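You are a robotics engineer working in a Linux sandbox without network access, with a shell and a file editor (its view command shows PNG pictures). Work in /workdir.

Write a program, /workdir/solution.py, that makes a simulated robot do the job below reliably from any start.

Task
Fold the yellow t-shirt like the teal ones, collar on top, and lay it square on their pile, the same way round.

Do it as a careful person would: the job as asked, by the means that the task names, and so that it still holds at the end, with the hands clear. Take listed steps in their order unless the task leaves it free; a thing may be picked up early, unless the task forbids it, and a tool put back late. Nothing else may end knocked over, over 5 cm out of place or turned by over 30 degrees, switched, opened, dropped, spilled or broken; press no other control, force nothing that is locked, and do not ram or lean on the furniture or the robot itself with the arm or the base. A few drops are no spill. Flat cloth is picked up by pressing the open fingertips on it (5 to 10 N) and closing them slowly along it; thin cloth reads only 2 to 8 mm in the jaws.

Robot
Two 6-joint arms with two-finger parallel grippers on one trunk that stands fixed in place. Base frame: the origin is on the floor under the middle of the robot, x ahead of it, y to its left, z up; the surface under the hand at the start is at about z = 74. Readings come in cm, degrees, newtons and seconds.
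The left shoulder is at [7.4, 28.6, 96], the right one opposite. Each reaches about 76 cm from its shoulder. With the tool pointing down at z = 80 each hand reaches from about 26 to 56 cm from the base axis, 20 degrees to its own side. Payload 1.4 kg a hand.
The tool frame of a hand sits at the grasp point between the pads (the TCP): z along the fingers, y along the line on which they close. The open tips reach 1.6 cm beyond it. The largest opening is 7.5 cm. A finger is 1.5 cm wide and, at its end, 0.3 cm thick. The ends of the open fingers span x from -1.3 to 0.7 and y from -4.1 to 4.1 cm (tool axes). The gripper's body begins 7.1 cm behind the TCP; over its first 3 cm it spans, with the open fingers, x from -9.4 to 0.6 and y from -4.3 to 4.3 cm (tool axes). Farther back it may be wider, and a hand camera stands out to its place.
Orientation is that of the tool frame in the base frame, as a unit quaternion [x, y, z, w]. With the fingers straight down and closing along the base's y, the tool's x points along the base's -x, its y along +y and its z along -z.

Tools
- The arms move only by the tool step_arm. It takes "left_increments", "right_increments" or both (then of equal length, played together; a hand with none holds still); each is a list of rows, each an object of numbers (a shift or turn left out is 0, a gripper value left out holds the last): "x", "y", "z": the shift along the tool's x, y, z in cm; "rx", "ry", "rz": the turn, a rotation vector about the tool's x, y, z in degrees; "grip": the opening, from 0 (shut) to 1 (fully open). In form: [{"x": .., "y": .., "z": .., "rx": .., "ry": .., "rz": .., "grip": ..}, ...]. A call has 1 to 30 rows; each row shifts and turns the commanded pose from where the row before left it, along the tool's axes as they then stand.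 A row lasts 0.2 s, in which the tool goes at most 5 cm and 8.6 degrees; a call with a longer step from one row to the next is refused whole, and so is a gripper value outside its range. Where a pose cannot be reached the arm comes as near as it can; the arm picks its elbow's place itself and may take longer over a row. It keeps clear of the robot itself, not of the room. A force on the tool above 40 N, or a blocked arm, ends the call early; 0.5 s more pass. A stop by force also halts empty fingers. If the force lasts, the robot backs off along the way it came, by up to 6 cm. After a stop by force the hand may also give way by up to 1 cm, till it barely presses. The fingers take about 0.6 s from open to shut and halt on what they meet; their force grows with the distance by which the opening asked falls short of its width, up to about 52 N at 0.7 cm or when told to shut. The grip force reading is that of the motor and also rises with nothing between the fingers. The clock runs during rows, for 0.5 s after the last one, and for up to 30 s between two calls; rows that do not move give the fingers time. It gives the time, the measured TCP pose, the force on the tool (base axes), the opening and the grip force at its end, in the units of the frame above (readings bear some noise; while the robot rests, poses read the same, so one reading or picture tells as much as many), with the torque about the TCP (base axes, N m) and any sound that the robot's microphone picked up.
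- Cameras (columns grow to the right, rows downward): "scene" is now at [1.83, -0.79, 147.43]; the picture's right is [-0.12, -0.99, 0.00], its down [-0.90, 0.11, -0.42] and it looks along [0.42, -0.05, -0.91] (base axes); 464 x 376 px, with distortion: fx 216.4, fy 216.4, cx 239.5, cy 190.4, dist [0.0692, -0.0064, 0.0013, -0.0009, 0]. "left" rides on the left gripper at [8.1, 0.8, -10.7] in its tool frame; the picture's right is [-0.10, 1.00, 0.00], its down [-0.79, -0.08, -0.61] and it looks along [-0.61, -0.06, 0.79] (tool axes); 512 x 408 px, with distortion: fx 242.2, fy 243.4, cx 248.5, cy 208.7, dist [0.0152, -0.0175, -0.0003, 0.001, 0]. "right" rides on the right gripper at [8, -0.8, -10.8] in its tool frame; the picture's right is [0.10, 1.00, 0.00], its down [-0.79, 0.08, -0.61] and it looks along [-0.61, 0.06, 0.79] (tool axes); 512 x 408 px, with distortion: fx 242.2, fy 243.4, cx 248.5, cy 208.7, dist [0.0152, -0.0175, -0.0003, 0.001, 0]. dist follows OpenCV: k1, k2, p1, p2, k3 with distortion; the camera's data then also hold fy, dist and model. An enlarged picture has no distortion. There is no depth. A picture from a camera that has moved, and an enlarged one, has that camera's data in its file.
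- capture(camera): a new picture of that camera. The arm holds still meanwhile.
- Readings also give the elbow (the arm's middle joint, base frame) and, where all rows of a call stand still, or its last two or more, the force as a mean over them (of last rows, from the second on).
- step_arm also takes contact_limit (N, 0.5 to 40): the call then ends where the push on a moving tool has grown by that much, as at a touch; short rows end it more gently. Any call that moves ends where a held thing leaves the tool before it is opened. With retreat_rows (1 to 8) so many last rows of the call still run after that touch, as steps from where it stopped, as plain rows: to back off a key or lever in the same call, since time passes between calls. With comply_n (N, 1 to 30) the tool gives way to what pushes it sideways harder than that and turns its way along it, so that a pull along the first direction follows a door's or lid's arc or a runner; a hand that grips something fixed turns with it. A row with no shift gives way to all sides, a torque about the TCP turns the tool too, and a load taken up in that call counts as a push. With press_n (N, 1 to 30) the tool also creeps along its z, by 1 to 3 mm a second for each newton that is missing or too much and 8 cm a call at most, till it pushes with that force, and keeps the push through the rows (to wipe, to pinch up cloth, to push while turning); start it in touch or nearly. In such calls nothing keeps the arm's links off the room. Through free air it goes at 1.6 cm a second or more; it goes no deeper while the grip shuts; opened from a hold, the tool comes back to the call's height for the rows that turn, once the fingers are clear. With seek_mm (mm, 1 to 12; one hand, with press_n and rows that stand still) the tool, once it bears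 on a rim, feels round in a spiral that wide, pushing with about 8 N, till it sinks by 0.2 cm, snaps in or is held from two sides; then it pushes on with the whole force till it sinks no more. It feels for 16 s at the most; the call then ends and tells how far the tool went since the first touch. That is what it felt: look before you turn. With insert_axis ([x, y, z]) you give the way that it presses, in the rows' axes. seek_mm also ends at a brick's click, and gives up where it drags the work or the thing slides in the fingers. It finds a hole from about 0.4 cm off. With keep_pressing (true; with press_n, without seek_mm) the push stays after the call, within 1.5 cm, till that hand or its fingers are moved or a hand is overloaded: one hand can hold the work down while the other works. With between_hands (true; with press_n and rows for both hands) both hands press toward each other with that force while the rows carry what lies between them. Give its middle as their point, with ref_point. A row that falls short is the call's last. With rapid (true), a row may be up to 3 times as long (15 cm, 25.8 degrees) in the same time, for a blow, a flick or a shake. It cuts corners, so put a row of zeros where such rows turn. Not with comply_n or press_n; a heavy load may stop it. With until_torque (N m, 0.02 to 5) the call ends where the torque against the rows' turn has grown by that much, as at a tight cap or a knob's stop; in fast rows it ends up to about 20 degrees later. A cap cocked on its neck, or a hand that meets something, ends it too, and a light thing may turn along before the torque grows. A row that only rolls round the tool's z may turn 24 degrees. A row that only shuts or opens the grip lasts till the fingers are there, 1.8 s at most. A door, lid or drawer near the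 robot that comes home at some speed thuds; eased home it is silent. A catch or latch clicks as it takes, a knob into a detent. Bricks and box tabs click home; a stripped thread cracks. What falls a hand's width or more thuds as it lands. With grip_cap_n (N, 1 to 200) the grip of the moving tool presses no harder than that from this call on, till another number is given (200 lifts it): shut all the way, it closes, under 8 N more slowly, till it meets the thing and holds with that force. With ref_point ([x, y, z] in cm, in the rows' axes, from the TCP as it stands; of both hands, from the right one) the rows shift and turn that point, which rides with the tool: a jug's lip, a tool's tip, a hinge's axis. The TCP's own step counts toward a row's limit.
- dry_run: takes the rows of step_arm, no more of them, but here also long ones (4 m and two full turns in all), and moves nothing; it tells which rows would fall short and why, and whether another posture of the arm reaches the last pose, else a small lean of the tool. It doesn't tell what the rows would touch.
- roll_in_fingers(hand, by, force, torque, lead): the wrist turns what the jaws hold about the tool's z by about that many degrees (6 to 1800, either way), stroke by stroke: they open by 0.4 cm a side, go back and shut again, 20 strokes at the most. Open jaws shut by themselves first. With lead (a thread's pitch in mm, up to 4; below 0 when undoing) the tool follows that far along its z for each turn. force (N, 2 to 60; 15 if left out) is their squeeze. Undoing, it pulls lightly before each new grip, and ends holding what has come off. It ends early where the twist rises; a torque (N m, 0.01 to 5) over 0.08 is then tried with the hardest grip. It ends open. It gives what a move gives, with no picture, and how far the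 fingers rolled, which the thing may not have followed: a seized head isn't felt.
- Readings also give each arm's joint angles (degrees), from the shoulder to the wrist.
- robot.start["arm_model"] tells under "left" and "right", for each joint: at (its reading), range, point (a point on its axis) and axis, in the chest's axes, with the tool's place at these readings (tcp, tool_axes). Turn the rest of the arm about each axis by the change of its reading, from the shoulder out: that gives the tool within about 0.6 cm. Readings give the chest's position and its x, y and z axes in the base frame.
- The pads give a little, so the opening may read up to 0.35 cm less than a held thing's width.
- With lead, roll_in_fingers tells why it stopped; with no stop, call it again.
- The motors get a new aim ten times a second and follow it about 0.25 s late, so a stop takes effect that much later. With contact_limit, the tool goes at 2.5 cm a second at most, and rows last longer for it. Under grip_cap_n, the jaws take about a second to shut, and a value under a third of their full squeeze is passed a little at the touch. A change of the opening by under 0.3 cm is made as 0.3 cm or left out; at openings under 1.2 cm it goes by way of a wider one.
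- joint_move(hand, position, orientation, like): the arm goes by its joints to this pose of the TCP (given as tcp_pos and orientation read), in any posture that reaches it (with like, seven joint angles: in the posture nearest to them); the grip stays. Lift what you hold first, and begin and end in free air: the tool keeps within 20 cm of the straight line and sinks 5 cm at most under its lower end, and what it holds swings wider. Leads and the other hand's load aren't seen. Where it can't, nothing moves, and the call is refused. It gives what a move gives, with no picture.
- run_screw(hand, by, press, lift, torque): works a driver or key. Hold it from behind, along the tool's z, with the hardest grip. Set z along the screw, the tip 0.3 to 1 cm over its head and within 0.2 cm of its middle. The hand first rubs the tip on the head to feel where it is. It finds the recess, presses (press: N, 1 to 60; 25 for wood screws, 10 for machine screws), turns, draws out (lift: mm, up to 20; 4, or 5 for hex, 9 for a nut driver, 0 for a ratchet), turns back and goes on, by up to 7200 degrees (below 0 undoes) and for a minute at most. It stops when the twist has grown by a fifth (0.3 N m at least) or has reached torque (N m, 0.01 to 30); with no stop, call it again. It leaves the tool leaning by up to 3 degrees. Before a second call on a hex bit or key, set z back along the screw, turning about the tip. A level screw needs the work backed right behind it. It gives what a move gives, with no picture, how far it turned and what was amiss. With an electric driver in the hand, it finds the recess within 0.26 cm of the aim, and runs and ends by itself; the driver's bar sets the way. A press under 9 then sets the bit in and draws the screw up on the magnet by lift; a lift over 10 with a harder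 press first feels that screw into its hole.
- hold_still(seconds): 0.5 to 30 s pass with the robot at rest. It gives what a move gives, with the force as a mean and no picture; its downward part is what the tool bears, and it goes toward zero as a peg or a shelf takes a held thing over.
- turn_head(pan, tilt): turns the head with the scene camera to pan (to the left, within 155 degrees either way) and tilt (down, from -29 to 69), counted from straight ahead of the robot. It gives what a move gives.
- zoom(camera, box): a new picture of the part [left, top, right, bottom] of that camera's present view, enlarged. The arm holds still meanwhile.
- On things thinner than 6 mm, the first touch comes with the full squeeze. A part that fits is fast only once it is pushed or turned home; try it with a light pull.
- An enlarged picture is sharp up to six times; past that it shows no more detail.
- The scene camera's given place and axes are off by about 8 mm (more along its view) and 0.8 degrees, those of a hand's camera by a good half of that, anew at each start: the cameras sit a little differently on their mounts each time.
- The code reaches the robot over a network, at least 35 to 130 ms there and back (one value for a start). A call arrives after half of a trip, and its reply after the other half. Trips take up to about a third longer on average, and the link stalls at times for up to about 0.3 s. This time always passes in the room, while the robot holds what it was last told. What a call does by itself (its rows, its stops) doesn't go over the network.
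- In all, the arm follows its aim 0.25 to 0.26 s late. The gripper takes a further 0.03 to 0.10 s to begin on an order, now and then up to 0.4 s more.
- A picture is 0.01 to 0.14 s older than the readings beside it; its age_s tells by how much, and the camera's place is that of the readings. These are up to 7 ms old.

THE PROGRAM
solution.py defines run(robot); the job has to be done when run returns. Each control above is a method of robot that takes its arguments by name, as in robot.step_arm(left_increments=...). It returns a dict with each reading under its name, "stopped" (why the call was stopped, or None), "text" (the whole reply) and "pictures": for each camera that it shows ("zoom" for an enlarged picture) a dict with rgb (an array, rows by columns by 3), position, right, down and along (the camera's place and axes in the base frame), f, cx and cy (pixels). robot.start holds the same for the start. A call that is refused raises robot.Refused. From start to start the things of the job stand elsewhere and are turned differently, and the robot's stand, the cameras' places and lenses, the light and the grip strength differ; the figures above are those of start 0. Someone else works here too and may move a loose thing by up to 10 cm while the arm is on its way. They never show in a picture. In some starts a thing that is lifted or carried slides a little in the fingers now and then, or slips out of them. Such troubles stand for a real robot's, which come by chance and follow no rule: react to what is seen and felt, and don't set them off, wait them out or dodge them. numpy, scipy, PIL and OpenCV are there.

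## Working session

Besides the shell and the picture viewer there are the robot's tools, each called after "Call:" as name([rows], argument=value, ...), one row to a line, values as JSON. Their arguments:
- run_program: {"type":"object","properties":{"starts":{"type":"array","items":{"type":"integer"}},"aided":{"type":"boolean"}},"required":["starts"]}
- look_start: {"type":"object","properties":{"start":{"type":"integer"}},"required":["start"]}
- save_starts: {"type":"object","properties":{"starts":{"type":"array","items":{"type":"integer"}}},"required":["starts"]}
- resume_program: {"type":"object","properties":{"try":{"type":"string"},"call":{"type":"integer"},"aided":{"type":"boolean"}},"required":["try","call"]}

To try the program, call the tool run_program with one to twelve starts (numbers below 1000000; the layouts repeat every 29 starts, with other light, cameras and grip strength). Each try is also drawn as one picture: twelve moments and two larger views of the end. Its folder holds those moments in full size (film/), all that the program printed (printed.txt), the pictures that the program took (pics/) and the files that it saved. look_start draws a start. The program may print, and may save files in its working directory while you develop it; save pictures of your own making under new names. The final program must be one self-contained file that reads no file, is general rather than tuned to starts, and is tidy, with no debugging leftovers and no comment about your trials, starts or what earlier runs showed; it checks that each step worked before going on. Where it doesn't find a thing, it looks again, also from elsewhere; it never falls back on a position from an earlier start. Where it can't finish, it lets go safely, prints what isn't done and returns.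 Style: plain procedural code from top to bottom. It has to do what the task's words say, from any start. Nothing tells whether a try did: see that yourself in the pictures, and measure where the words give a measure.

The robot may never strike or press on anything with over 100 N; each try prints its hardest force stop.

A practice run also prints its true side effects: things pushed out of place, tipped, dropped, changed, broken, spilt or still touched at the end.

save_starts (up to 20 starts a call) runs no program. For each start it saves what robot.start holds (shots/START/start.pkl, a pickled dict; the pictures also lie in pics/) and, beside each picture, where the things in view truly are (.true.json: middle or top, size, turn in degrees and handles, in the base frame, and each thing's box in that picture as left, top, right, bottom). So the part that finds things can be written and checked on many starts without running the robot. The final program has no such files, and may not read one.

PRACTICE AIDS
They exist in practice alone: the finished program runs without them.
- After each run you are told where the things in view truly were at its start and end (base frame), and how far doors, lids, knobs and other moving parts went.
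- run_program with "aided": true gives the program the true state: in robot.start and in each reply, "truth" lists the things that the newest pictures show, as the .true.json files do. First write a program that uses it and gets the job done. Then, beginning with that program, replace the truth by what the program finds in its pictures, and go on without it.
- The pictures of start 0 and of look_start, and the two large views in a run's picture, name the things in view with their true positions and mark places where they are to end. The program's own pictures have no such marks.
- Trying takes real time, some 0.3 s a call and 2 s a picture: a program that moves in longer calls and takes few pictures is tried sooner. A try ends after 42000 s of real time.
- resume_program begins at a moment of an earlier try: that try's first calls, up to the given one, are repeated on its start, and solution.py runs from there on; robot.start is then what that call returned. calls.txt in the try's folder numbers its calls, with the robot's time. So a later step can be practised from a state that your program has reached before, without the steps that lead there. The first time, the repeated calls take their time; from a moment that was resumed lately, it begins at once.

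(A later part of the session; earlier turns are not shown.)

View /workdir/pics/a.png

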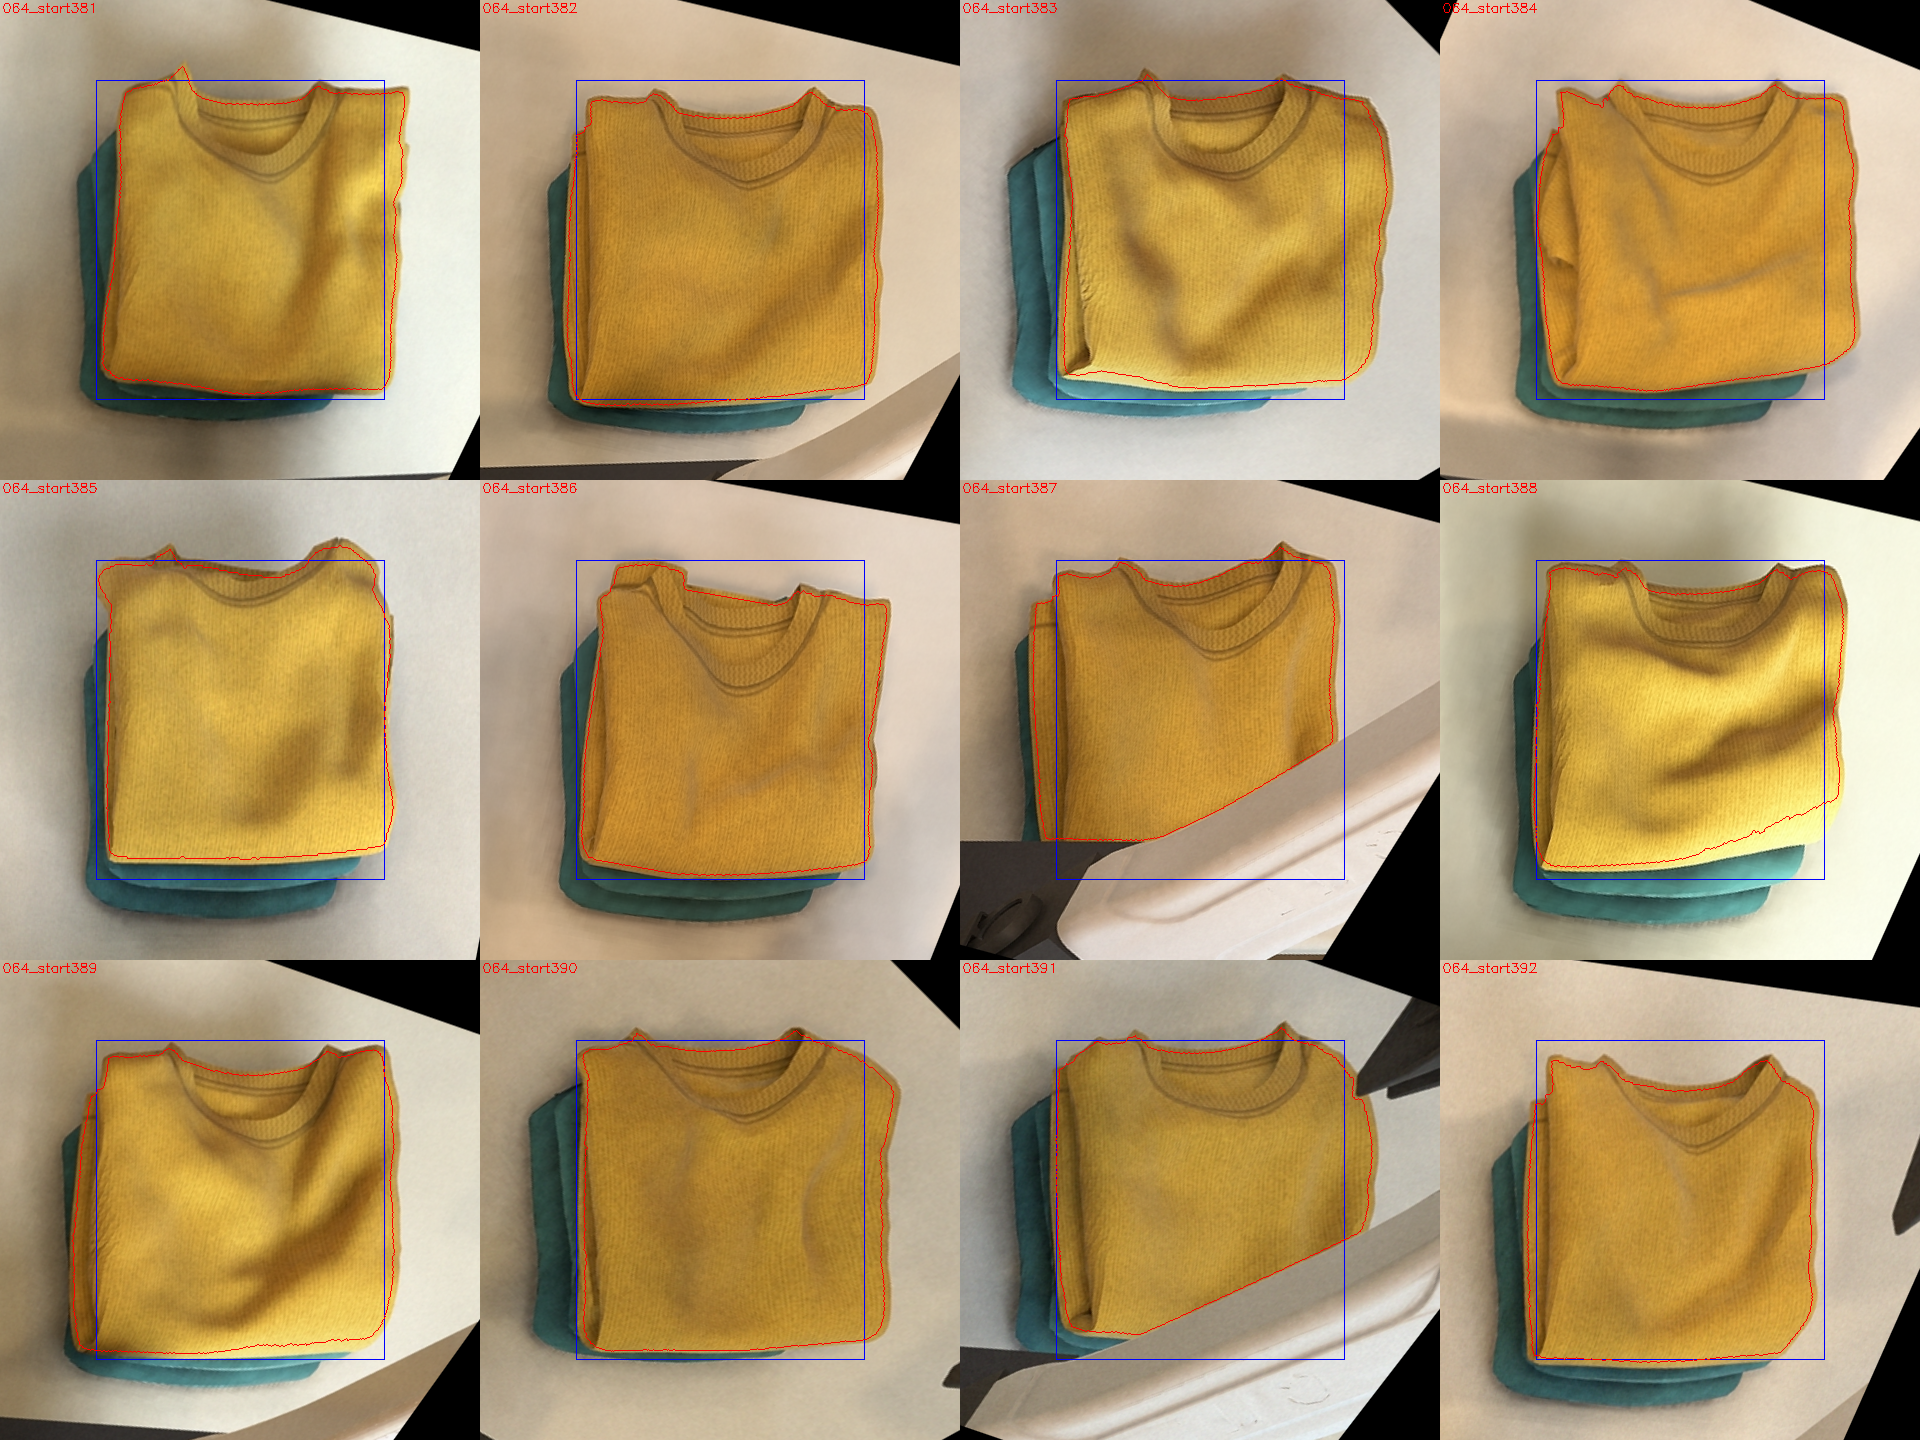

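```bash
cd /workdir; sed -n 58,110p runs/064_start385/calls.txt | cut -c1-170; ls runs/064_start385/pics | grep png | tr '\n' ' '; cat dev/sheet.py
```

```text
58 72.4 s step_arm
59 72.5 s zoom
60 72.6 s capture
61 72.7 s capture
62 74.7 s step_arm
63 76.3 s step_arm
64 80.1 s step_arm
65 81.1 s step_arm
66 84.4 s step_arm
67 84.5 s capture
68 84.7 s zoom
69 88.0 s step_arm
70 88.0 s zoom
71 88.2 s capture
72 88.3 s capture
73 90.5 s step_arm
74 92.1 s step_arm
75 93.7 s step_arm
76 95.2 s step_arm
77 96.3 s hold_still
78 97.5 s step_arm
79 98.5 s hold_still
80 99.7 s step_arm
81 103.1 s step_arm
82 103.2 s capture
83 103.3 s zoom
84 106.7 s step_arm
85 106.7 s zoom
86 106.8 s capture
87 106.9 s capture
88 109.0 s step_arm
89 110.5 s step_arm
90 112.1 s step_arm
91 114.2 s step_arm
92 116.4 s step_arm
93 116.4 s zoom
94 119.6 s step_arm
95 121.8 s step_arm
96 125.1 s step_arm
97 125.2 s capture
98 125.3 s zoom
99 127.4 s step_arm
100 127.4 s capture
101 127.6 s zoom
102 127.8 s capture
103 127.9 s zoom
104 131.6 s step_arm
105 131.7 s zoom
106 131.8 s capture
107 134.0 s step_arm
108 135.6 s step_arm
109 139.6 s step_arm
110 140.5 s step_arm
000_left.png 000_right.png 000_scene.png 003_scene.png 004_zoom.png 006_scene.png 007_zoom.png 008_scene.png 009_zoom.png 011_zoom.png 012_left.png 013_right.png 021_scene.png 022_zoom.png 024_zoom.png 025_left.png 034_scene.png 035_zoom.png 036_scene.png 037_zoom.png 039_zoom.png 040_right.png 049_scene.png 050_zoom.png 051_scene.png 052_zoom.png 054_zoom.png 055_left.png 056_right.png 064_scene.png 065_zoom.png 067_zoom.png 068_left.png 069_right.png 077_scene.png 078_zoom.png 080_zoom.png 081_left.png 082_right.png 095_scene.png 096_zoom.png 098_zoom.png 099_left.png 100_right.png 108_zoom.png 113_scene.png 114_zoom.png 116_scene.png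 117_zoom.png 118_scene.png 119_zoom.png 121_zoom.png 122_right.png 130_scene.png 131_zoom.png 132_scene.png 133_zoom.png 135_zoom.png 136_right.png 141_zoom.png 143_zoom.png 145_zoom.png 147_zoom.png 152_scene.png 153_zoom.png 158_scene.png 159_zoom.png import sys,glob
from PIL import Image,ImageDraw
# usage: sheet.py cols run:lo:hi[:kind] ...
cols=int(sys.argv[1]); f=[]
for a in sys.argv[2:]:
    a=a.split(':'); d=sorted(glob.glob('runs/*'+a[0]))[-1]; lo=int(a[1]) if len(a)>1 and a[1] else 1; hi=int(a[2]) if len(a)>2 and a[2] else 9999; k=a[3] if len(a)>3 else ''
    f+=[p for p in sorted(glob.glob(d+'/pics/*'+k+'.png')) if lo<=int(p.split('/')[-1].split('_')[0])<=hi]
w=min(1800//cols,600); h=w*408//512
W=Image.new('RGB',(w*cols,h*((len(f)+cols-1)//cols)))
for i,p in enumerate(f):
    im=Image.open(p).convert('RGB'); s=min(w/im.width,h/im.height)
    im=im.resize((int(im.width*s),int(im.height*s)),Image.LANCZOS); ImageDraw.Draw(im).text((3,3),p[5:].replace('/pics',''),fill=(255,0,0))
    W.paste(im,(w*(i%cols),h*(i//cols)))
W.save('pics/a.png'); print(len(f))
```

View /workdir/runs/064_start385/film.png

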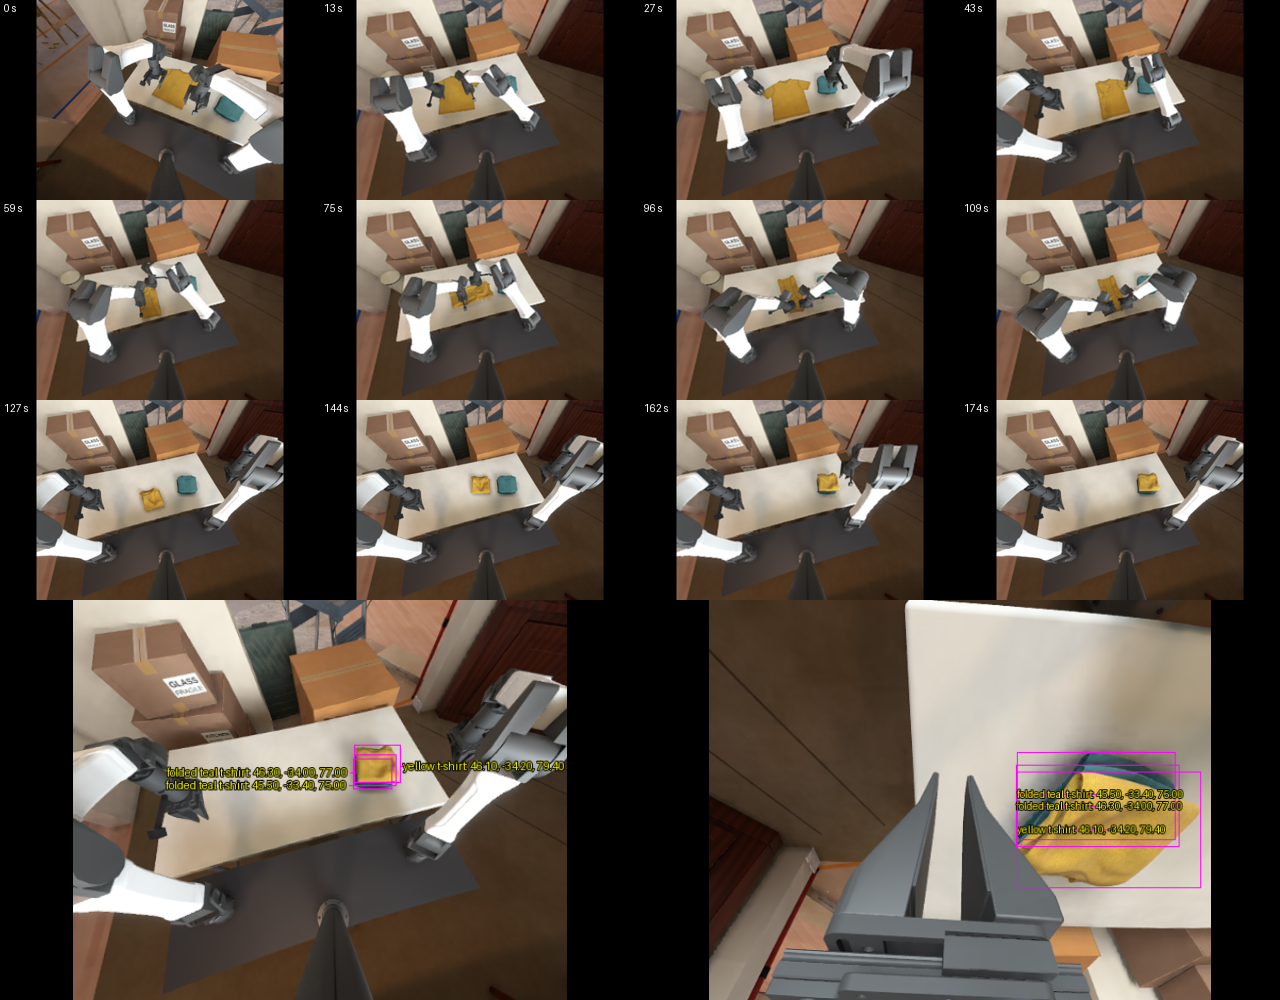

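```bash
cd /workdir; for s in 381 382 384 386; do sed -n 69,80p runs/064_start$s/calls.txt | awk '{printf "%s:%s ", $2, $4} END {print ""}'; done; python3 dev/sheet.py 4 064_start385:78:78 064_start385:80:82 064_start385:96:100 064_start385:108:114:zoom
```

```text
88.5:step_arm 88.6:zoom 88.7:capture 88.8:capture 90.9:step_arm 92.5:step_arm 94.1:step_arm 95.7:step_arm 97.9:step_arm 98.0:zoom 101.1:step_arm 103.3:step_arm 
84.8:step_arm 84.9:zoom 85.0:capture 85.1:capture 87.1:step_arm 88.7:step_arm 90.3:step_arm 91.8:step_arm 94.1:step_arm 94.2:zoom 97.3:step_arm 99.5:step_arm 
89.3:step_arm 89.5:zoom 89.7:capture 89.8:capture 92.2:step_arm 93.8:step_arm 95.4:step_arm 97.1:step_arm 99.3:step_arm 99.4:zoom 102.6:step_arm 104.8:step_arm 
85.5:zoom 88.9:step_arm 88.9:zoom 89.0:capture 89.2:capture 91.2:step_arm 92.8:step_arm 94.4:step_arm 96.7:step_arm 96.7:zoom 99.8:step_arm 102.0:step_arm 
10
```

View /workdir/pics/a.png

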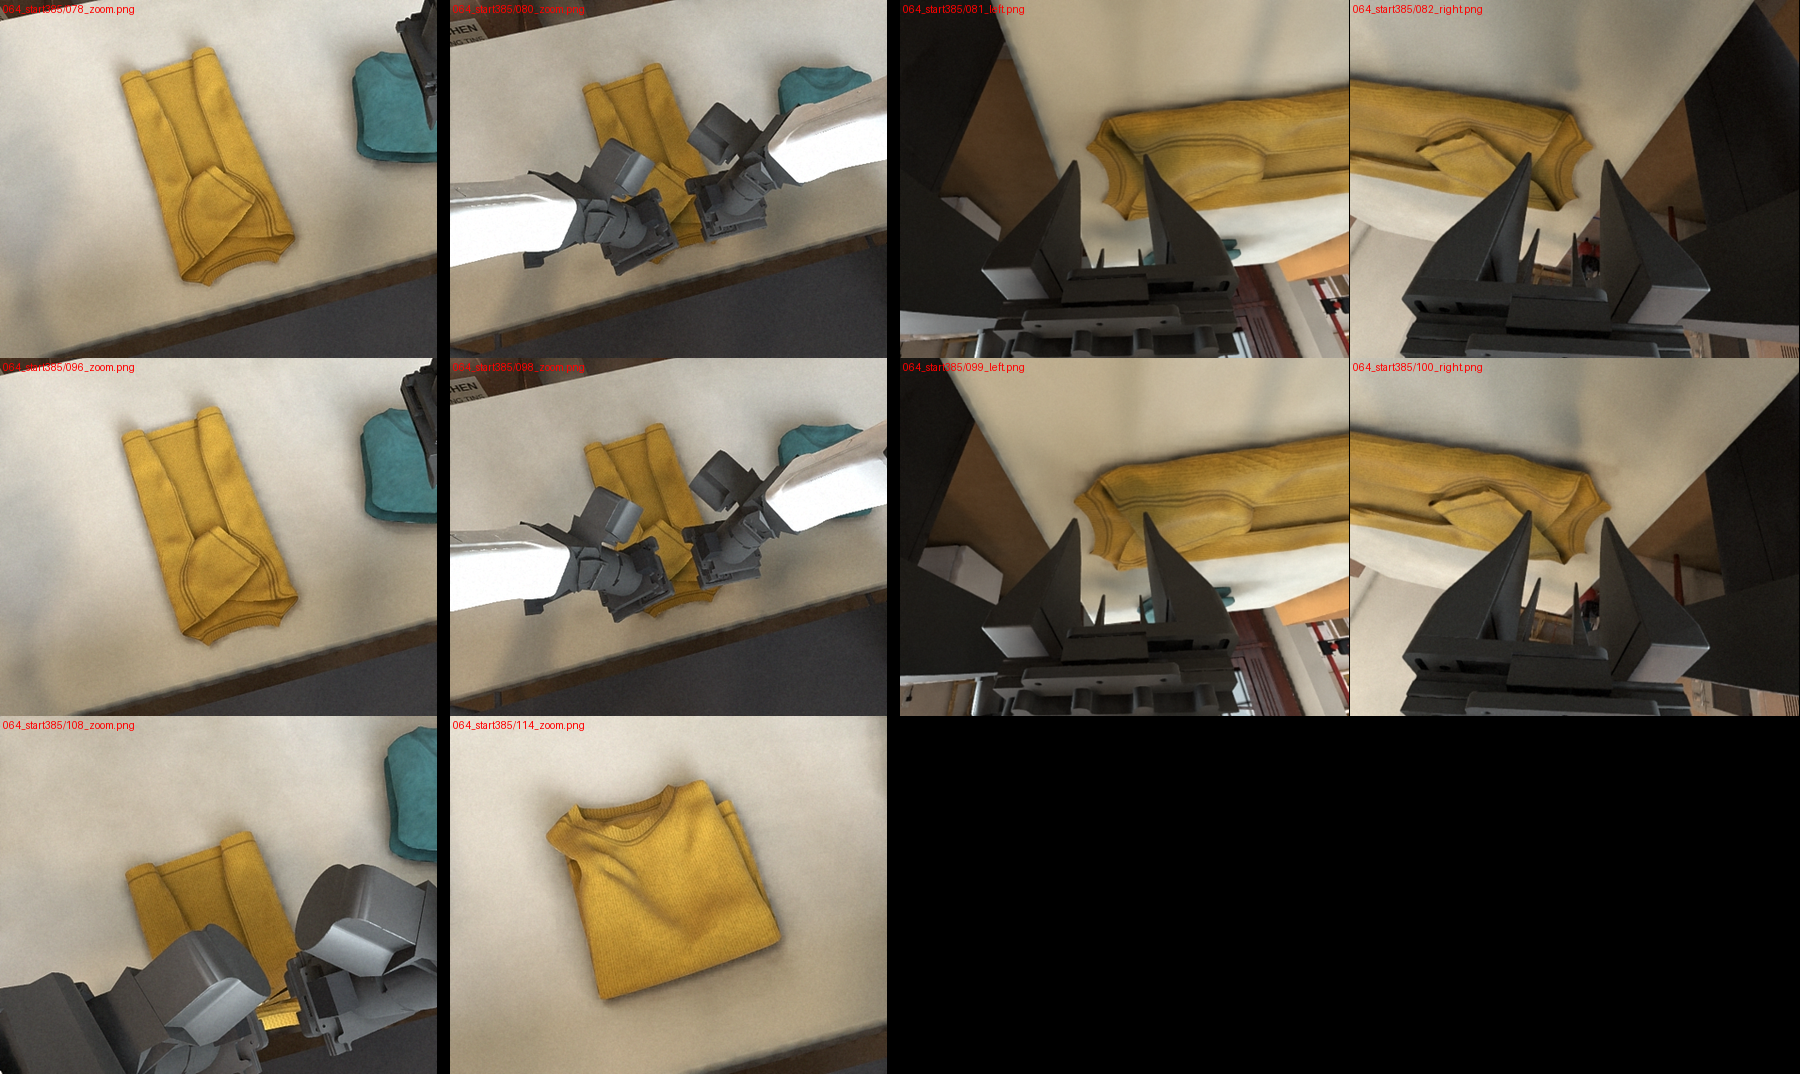

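Call:
run_program(starts=[393,394,395,396,397,398,399,400,401,402])

```text
start 393: the program ran to its end; ended at 154 s after 123 calls; force stops 0; side effects: none; picture: runs/065_start393/film.png
truly, at the start (base frame, cm): yellow t-shirt middle [46.6, 10.5, 74.2], its own corners (two of the hem, then the upper outer ends) [[22.5, 2.7, 74.2], [31.9, 31.3, 74.2], [63.5, 29.2, 74.3], [49.0, -14.5, 74.3]], the middle of its top edge [63.8, 4.9, 74.2], 100% lying open; folded teal t-shirt middle [44.7, -32.7, 77.0], turned -126.0 degrees; folded teal t-shirt middle [43.9, -31.6, 75.0], turned -129.0 degrees
truly, at the end (base frame, cm): yellow t-shirt middle [44.1, -32.6, 79.3], its own corners (two of the hem, then the upper outer ends) [[53.4, -32.5, 78.6], [44.9, -40.8, 78.6], [49.3, -30.4, 80.1], [45.5, -37.3, 78.6]], the middle of its top edge [51.7, -38.6, 78.2], 29% lying open; folded teal t-shirt middle [44.7, -32.7, 77.0], turned -126.0 degrees; folded teal t-shirt middle [43.9, -31.6, 75.0], turned -129.0 degrees

start 394: the program ran to its end; ended at 147 s after 122 calls; force stops 0; side effects: none; picture: runs/065_start394/film.png
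truly, at the start (base frame, cm): yellow t-shirt middle [40.9, 6.9, 74.2], its own corners (two of the hem, then the upper outer ends) [[18.4, -5.0, 74.2], [22.8, 24.8, 74.2], [54.2, 28.3, 74.3], [47.6, -17.3, 74.3]], the middle of its top edge [58.7, 4.3, 74.2], 100% lying open; folded teal t-shirt middle [31.1, -40.5, 77.0], turned -96.0 degrees; folded teal t-shirt middle [30.4, -40.0, 75.0], turned -98.0 degrees
truly, at the end (base frame, cm): yellow t-shirt middle [29.7, -38.9, 79.5], its own corners (two of the hem, then the upper outer ends) [[38.6, -34.5, 78.7], [36.9, -44.8, 79.6], [33.0, -36.7, 79.2], [30.5, -32.0, 79.0]], the middle of its top edge [38.7, -40.5, 78.8], 26% lying open; folded teal t-shirt middle [31.1, -40.5, 77.0], turned -96.0 degrees; folded teal t-shirt middle [30.4, -40.0, 75.0], turned -98.0 degrees

start 395: the program ran to its end; ended at 160 s after 125 calls; force stops 0; side effects: none; picture: runs/065_start395/film.png
truly, at the start (base frame, cm): yellow t-shirt middle [41.9, 11.3, 74.2], its own corners (two of the hem, then the upper outer ends) [[20.3, -2.1, 74.2], [22.6, 27.9, 74.2], [53.7, 33.5, 74.3], [50.2, -12.4, 74.3]], the middle of its top edge [59.8, 10.0, 74.2], 100% lying open; folded teal t-shirt middle [41.1, -35.2, 77.0], turned -88.0 degrees; folded teal t-shirt middle [40.6, -34.8, 75.0], turned -90.0 degrees
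truly, at the end (base frame, cm): yellow t-shirt middle [40.0, -35.4, 79.4], its own corners (two of the hem, then the upper outer ends) [[47.3, -29.9, 78.7], [46.1, -40.4, 78.6], [43.0, -31.0, 80.3], [44.5, -38.5, 78.6]], the middle of its top edge [49.5, -35.9, 78.2], 27% lying open; folded teal t-shirt middle [41.1, -35.2, 77.0], turned -88.0 degrees; folded teal t-shirt middle [40.6, -34.8, 75.0], turned -90.0 degrees

start 396: the program ran to its end; ended at 145 s after 112 calls; force stops 0; side effects: none; picture: runs/065_start396/film.png
truly, at the start (base frame, cm): yellow t-shirt middle [42.5, -0.5, 74.2], its own corners (two of the hem, then the upper outer ends) [[21.5, -14.9, 74.2], [22.5, 15.2, 74.2], [53.4, 22.1, 74.3], [51.8, -23.9, 74.3]], the middle of its top edge [60.5, -1.1, 74.2], 100% lying open; folded teal t-shirt middle [39.1, -49.9, 77.0], turned -77.0 degrees; folded teal t-shirt middle [38.4, -49.2, 75.0], turned -80.0 degrees
truly, at the end (base frame, cm): yellow t-shirt middle [38.1, -49.4, 79.4], its own corners (two of the hem, then the upper outer ends) [[44.2, -42.2, 78.8], [45.1, -53.9, 78.6], [41.4, -44.8, 79.7], [42.6, -51.7, 79.6]], the middle of its top edge [47.6, -46.9, 78.2], 27% lying open; folded teal t-shirt middle [39.1, -49.9, 77.0], turned -77.0 degrees; folded teal t-shirt middle [38.4, -49.2, 75.0], turned -80.0 degrees

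start 397: the program ran to its end; ended at 151 s after 123 calls; force stops 0; side effects: none; picture: runs/065_start397/film.png
truly, at the start (base frame, cm): yellow t-shirt middle [39.4, -6.8, 74.2], its own corners (two of the hem, then the upper outer ends) [[17.0, -18.9, 74.2], [21.2, 11.0, 74.2], [52.6, 14.6, 74.3], [46.2, -31.0, 74.3]], the middle of its top edge [57.2, -9.3, 74.2], 100% lying open; folded teal t-shirt middle [37.5, -55.7, 77.0], turned -120.0 degrees; folded teal t-shirt middle [36.7, -54.7, 75.0], turned -122.0 degrees
truly, at the end (base frame, cm): yellow t-shirt middle [37.1, -54.2, 79.4], its own corners (two of the hem, then the upper outer ends) [[45.7, -52.9, 78.7], [38.9, -62.9, 78.7], [42.2, -52.0, 80.1], [40.9, -57.1, 78.5]], the middle of its top edge [45.2, -60.0, 78.2], 29% lying open; folded teal t-shirt middle [37.5, -55.7, 77.0], turned -120.0 degrees; folded teal t-shirt middle [36.7, -54.7, 75.0], turned -122.0 degrees

start 398: the program ran to its end; ended at 154 s after 122 calls; force stops 0; side effects: none; picture: runs/065_start398/film.png
truly, at the start (base frame, cm): yellow t-shirt middle [39.1, -7.9, 74.2], its own corners (two of the hem, then the upper outer ends) [[19.3, -23.9, 74.2], [17.9, 6.2, 74.2], [48.1, 15.6, 74.3], [50.2, -30.4, 74.3]], the middle of its top edge [57.1, -7.1, 74.2], 100% lying open; folded teal t-shirt middle [28.8, -51.5, 77.0], turned -85.0 degrees; folded teal t-shirt middle [28.2, -51.0, 75.0], turned -88.0 degrees
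truly, at the end (base frame, cm): yellow t-shirt middle [27.6, -51.5, 79.4], its own corners (two of the hem, then the upper outer ends) [[34.3, -44.9, 78.6], [34.7, -58.2, 78.8], [30.6, -48.1, 80.1], [28.8, -43.4, 79.2]], the middle of its top edge [37.4, -51.0, 78.2], 29% lying open; folded teal t-shirt middle [28.8, -51.6, 77.0], turned -85.0 degrees; folded teal t-shirt middle [28.2, -51.0, 75.0], turned -88.0 degrees

start 399: the program ran to its end; ended at 151 s after 122 calls; force stops 0; side effects: none; picture: runs/065_start399/film.png
truly, at the start (base frame, cm): yellow t-shirt middle [39.4, 7.5, 74.2], its own corners (two of the hem, then the upper outer ends) [[16.7, -3.9, 74.2], [21.6, 25.8, 74.2], [53.1, 28.6, 74.3], [45.5, -16.9, 74.3]], the middle of its top edge [57.1, 4.6, 74.2], 100% lying open; folded teal t-shirt middle [27.2, -39.6, 77.0], turned -95.0 degrees; folded teal t-shirt middle [26.6, -39.1, 75.0], turned -98.0 degrees
truly, at the end (base frame, cm): yellow t-shirt middle [26.8, -38.8, 79.4], its own corners (two of the hem, then the upper outer ends) [[33.3, -33.7, 78.6], [32.9, -44.4, 79.0], [29.1, -35.8, 79.9], [31.3, -36.0, 78.6]], the middle of its top edge [36.5, -41.0, 78.2], 29% lying open; folded teal t-shirt middle [27.2, -39.6, 77.0], turned -95.0 degrees; folded teal t-shirt middle [26.6, -39.1, 75.0], turned -98.0 degrees

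start 400: the program ran to its end; ended at 153 s after 123 calls; force stops 0; side effects: none; picture: runs/065_start400/film.png
truly, at the start (base frame, cm): yellow t-shirt middle [40.9, 0.1, 74.2], its own corners (two of the hem, then the upper outer ends) [[18.0, -11.1, 74.2], [23.4, 18.6, 74.2], [54.9, 21.0, 74.3], [46.7, -24.4, 74.3]], the middle of its top edge [58.6, -3.1, 74.2], 100% lying open; folded teal t-shirt middle [27.0, -42.8, 77.0], turned -93.0 degrees; folded teal t-shirt middle [26.4, -42.3, 75.0], turned -96.0 degrees
truly, at the end (base frame, cm): yellow t-shirt middle [27.1, -42.0, 79.3], its own corners (two of the hem, then the upper outer ends) [[35.0, -37.1, 78.6], [32.7, -49.0, 78.6], [31.0, -38.2, 80.3], [28.7, -36.5, 79.7]], the middle of its top edge [37.1, -42.9, 77.9], 29% lying open; folded teal t-shirt middle [27.0, -42.8, 77.0], turned -93.0 degrees; folded teal t-shirt middle [26.4, -42.3, 75.0], turned -96.0 degrees

start 401: the program ran to its end; ended at 159 s after 124 calls; force stops 0; side effects: none; picture: runs/065_start401/film.png
truly, at the start (base frame, cm): yellow t-shirt middle [38.7, 7.2, 74.2], its own corners (two of the hem, then the upper outer ends) [[19.8, -9.8, 74.2], [16.8, 20.1, 74.2], [46.4, 31.2, 74.3], [51.1, -14.7, 74.3]], the middle of its top edge [56.6, 9.0, 74.2], 100% lying open; folded teal t-shirt middle [31.6, -41.0, 77.0], turned -85.0 degrees; folded teal t-shirt middle [30.9, -40.4, 75.0], turned -87.0 degrees
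truly, at the end (base frame, cm): yellow t-shirt middle [30.5, -40.3, 79.5], its own corners (two of the hem, then the upper outer ends) [[38.8, -35.3, 78.7], [37.5, -45.8, 78.4], [32.9, -36.4, 81.0], [28.8, -34.4, 79.1]], the middle of its top edge [39.1, -39.9, 78.5], 26% lying open; folded teal t-shirt middle [31.7, -42.3, 77.0], turned -86.0 degrees; folded teal t-shirt middle [30.9, -40.4, 75.0], turned -87.0 degrees

start 402: the program ran to its end; ended at 166 s after 124 calls; force stops 0; side effects: none; picture: runs/065_start402/film.png
truly, at the start (base frame, cm): yellow t-shirt middle [51.4, 8.6, 74.2], its own corners (two of the hem, then the upper outer ends) [[29.7, -4.7, 74.2], [32.2, 25.3, 74.2], [63.3, 30.8, 74.3], [59.6, -15.1, 74.3]], the middle of its top edge [69.3, 7.2, 74.2], 100% lying open; folded teal t-shirt middle [44.9, -40.9, 77.0], turned -73.0 degrees; folded teal t-shirt middle [44.1, -40.2, 75.0], turned -75.0 degrees
truly, at the end (base frame, cm): yellow t-shirt middle [43.5, -40.2, 79.4], its own corners (two of the hem, then the upper outer ends) [[47.7, -33.3, 78.5], [51.7, -44.7, 78.8], [43.9, -36.2, 80.0], [50.2, -37.1, 78.6]], the middle of its top edge [53.2, -39.5, 78.2], 29% lying open; folded teal t-shirt middle [44.9, -40.9, 77.0], turned -73.0 degrees; folded teal t-shirt middle [44.1, -40.2, 75.0], turned -75.0 degrees
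```

```bash
cd /workdir; cat runs/065_start*/printed.txt; python3 dev/m.py 065_start393:44.7,-32.7,-126 065_start394:31.1,-40.5,-96 065_start395:41.1,-35.2,-88 065_start396:39.1,-49.9,-77 065_start397:37.5,-55.7,-120 065_start398:28.8,-51.6,-85 065_start399:27.2,-39.6,-95 065_start400:27.0,-42.8,-93 065_start401:31.7,-42.3,-86 065_start402:44.9,-40.9,-73
```

```text
065_start393 cam [-0.3  0.4  2.6 -0.4  0.6 -0.4] 
   outer u -8.6..10.4 (19.0) v -9.3..8.5 (17.8) | median u -8.5..9.4 (17.9) v -9.2..8.4 (17.6) | turn 0 fill 0.91
065_start394 cam [-0.5 -0.1  1.8 -0.5  0.5 -0. ] 
   outer u -10.1..8.5 (18.6) v -9.3..10.1 (19.4) | median u -9.8..7.2 (17.1) v -8.7..9.8 (18.5) | turn -3 fill 0.87
065_start395 cam [-0.   0.2 -0.6  0.9  0.1  0.8] 
   outer u -9.5..9.9 (19.4) v -10.2..7.8 (18.0) | median u -9.2..8.8 (17.9) v -9.9..7.6 (17.6) | turn 0 fill 0.88
065_start396 cam [-0.8 -0.3  0.4 -0.4  0.7 -0.6] 
   outer u -10.0..9.3 (19.3) v -9.8..8.7 (18.4) | median u -9.8..8.4 (18.2) v -9.4..8.7 (18.1) | turn 0 fill 0.90
065_start397 cam [ 0.2  0.3  0.5 -0.2 -0.2  0.3] 
   outer u -9.6..9.8 (19.4) v -8.8..9.7 (18.4) | median u -9.4..8.8 (18.2) v -8.6..9.6 (18.1) | turn 0 fill 0.90
065_start398 cam [ 0.8  0.4 -0.4  0.  -0.3  1. ] 
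   outer u -9.6..9.6 (19.2) v -10.6..9.0 (19.6) | median u -8.4..8.8 (17.2) v -9.9..9.0 (18.9) | turn 0 fill 0.82
065_start399 cam [ 0.2 -0.8  0.9  0.1 -0.4  0.6] 
   outer u -8.6..10.6 (19.2) v -8.6..10.1 (18.6) | median u -8.3..10.1 (18.4) v -8.4..9.8 (18.2) | turn -2 fill 0.89
065_start400 cam [-0.4 -0.   2.5 -0.9  0.1  0.4] 
   outer u -8.6..10.5 (19.1) v -9.0..9.8 (18.8) | median u -8.4..9.9 (18.3) v -8.9..9.7 (18.6) | turn 0 fill 0.91
065_start401 cam [ 0.4  0.2  0.2 -0.3 -0.3 -0.6] 
   outer u -9.7..8.9 (18.6) v -7.9..9.8 (17.8) | median u -9.6..8.0 (17.6) v -7.8..9.8 (17.6) | turn 1 fill 0.90
065_start402 cam [-0.2  0.3  1.1 -1.   0.1  0.9] 
   outer u -10.6..8.9 (19.5) v -9.8..9.4 (19.2) | median u -10.1..7.9 (18.0) v -9.0..9.2 (18.2) | turn -1 fill 0.86
```

View /workdir/pics/a.png

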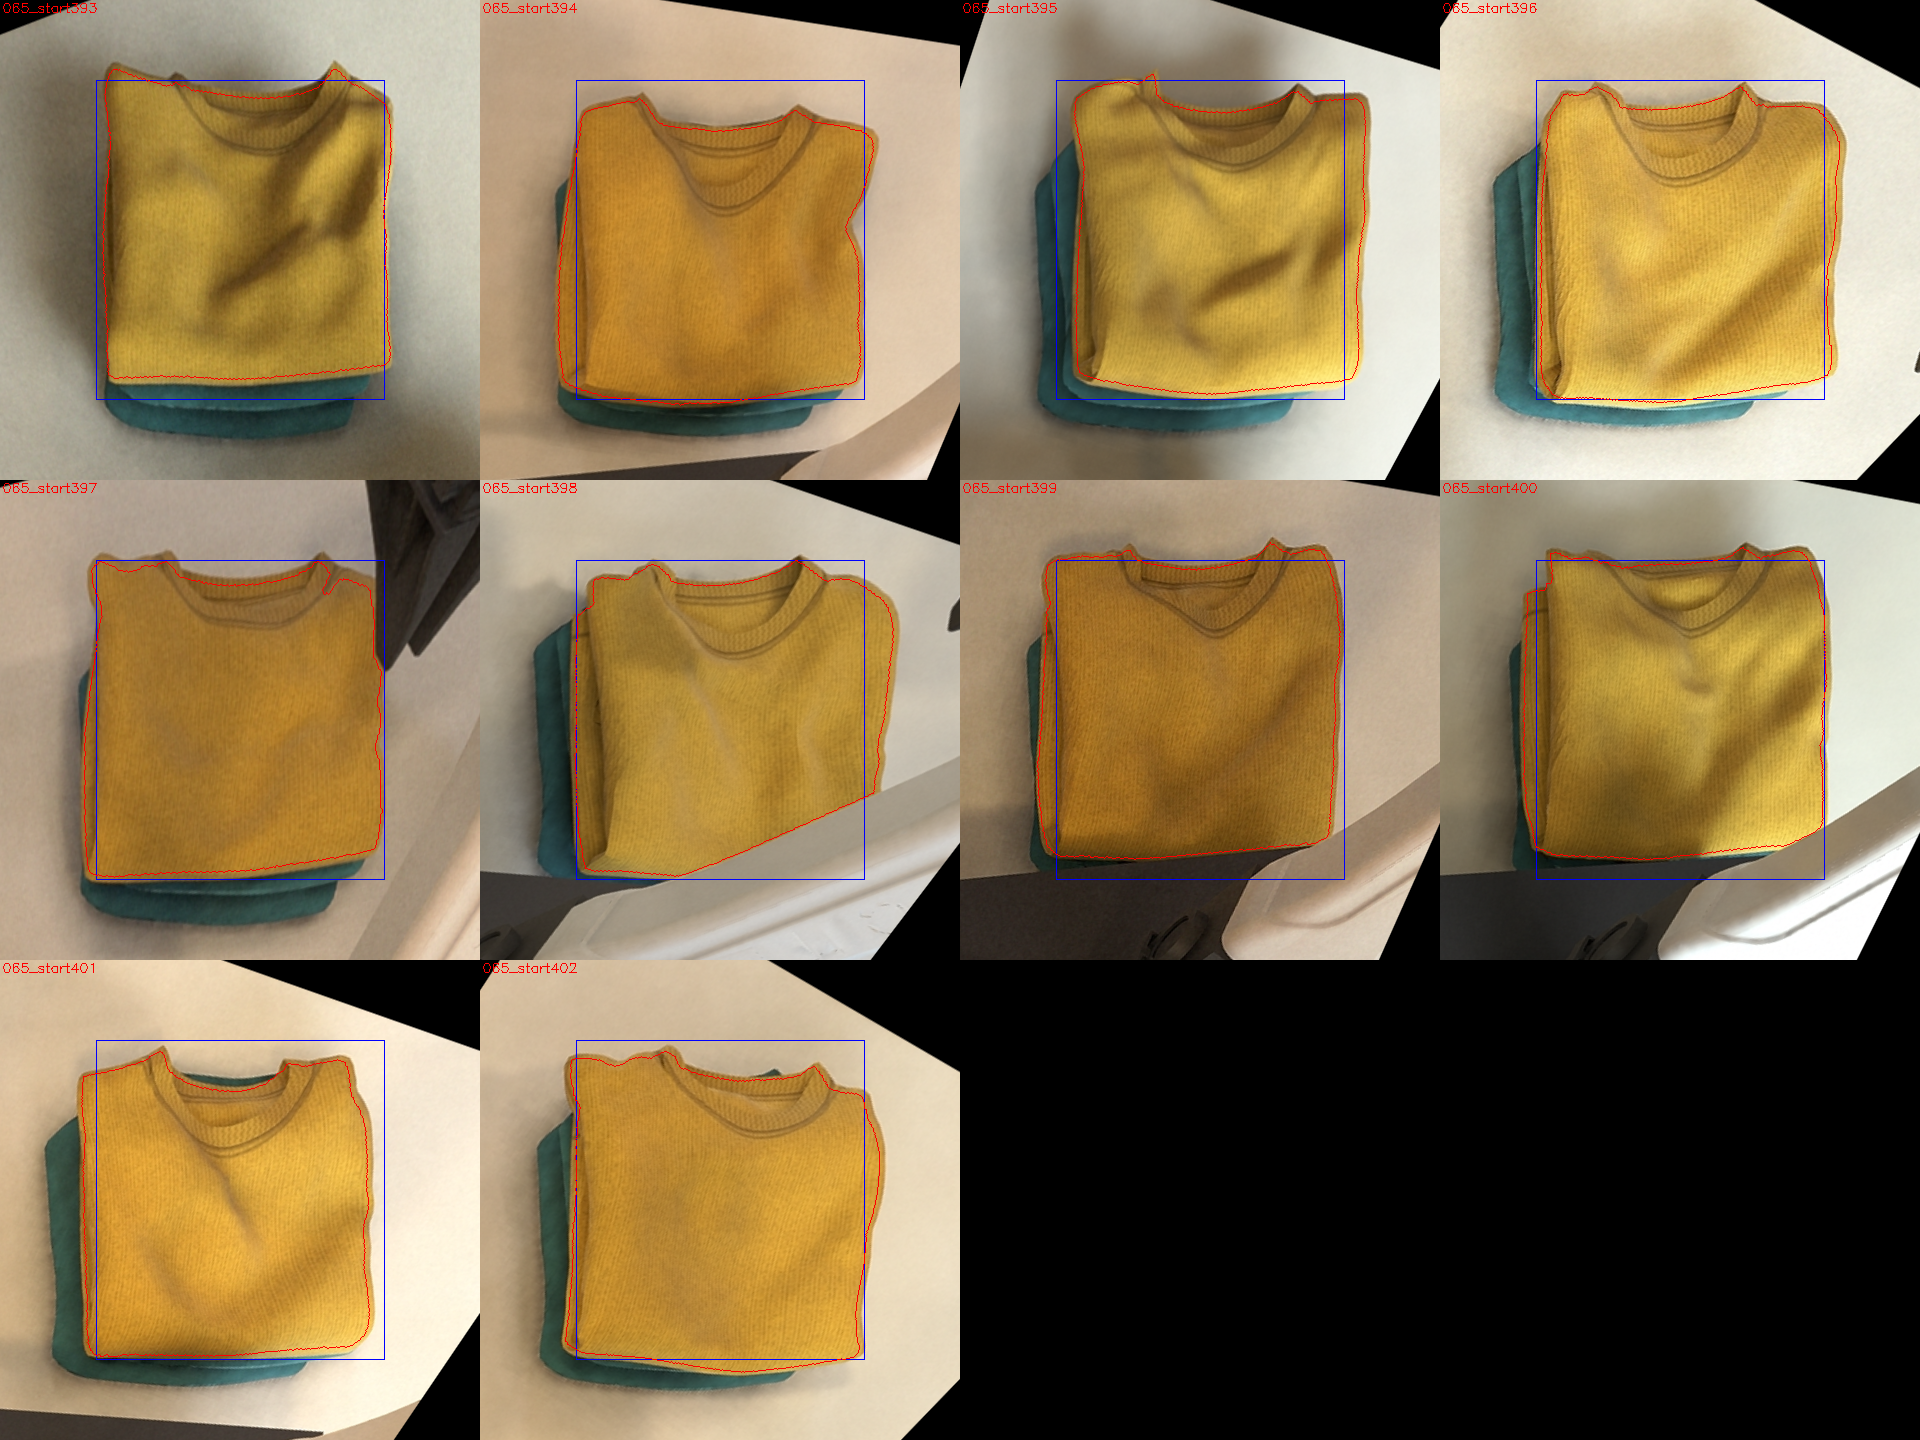

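```bash
cd /workdir; cmp solution.py runs/065_start402/solution.py && cmp solution.py runs/063_start369/solution.py && echo same; python3 -m py_compile solution.py && echo compiles; grep -n -i "open(\|DBG\|truth\|imread\|imwrite\|pickle\|json\|trial\|TODO" solution.py; grep -n "^import\|^from\|print(" solution.py; wc -l solution.py
```

```text
same
compiles
2:import cv2
3:import numpy as np
4:from scipy import ndimage, optimize
5:from scipy.spatial.transform import Rotation
268:def footprint(picture, colour, heights):
282:        points = cells(footprint(state["scene"], colour, heights))
285:            mask = footprint(zoom_on((low + high) / 2, max(high - low) / 2 + 5), colour, heights)
673:    lying = local(frame, cells(footprint(zoom_on(place(frame, 15, 0), 20), "yellow", [0.6])))
735:    points = local(target, cells(footprint(zoom_on(place(target, 0, 8), 22), "yellow", [height])))
842:            print(f"While letting go: {trouble}")
863:            print(f"While {name}: {trouble}")
878:            print("Not done:", ", ".join(name for name, *_ in STEPS[number:]))
879 solution.py
```

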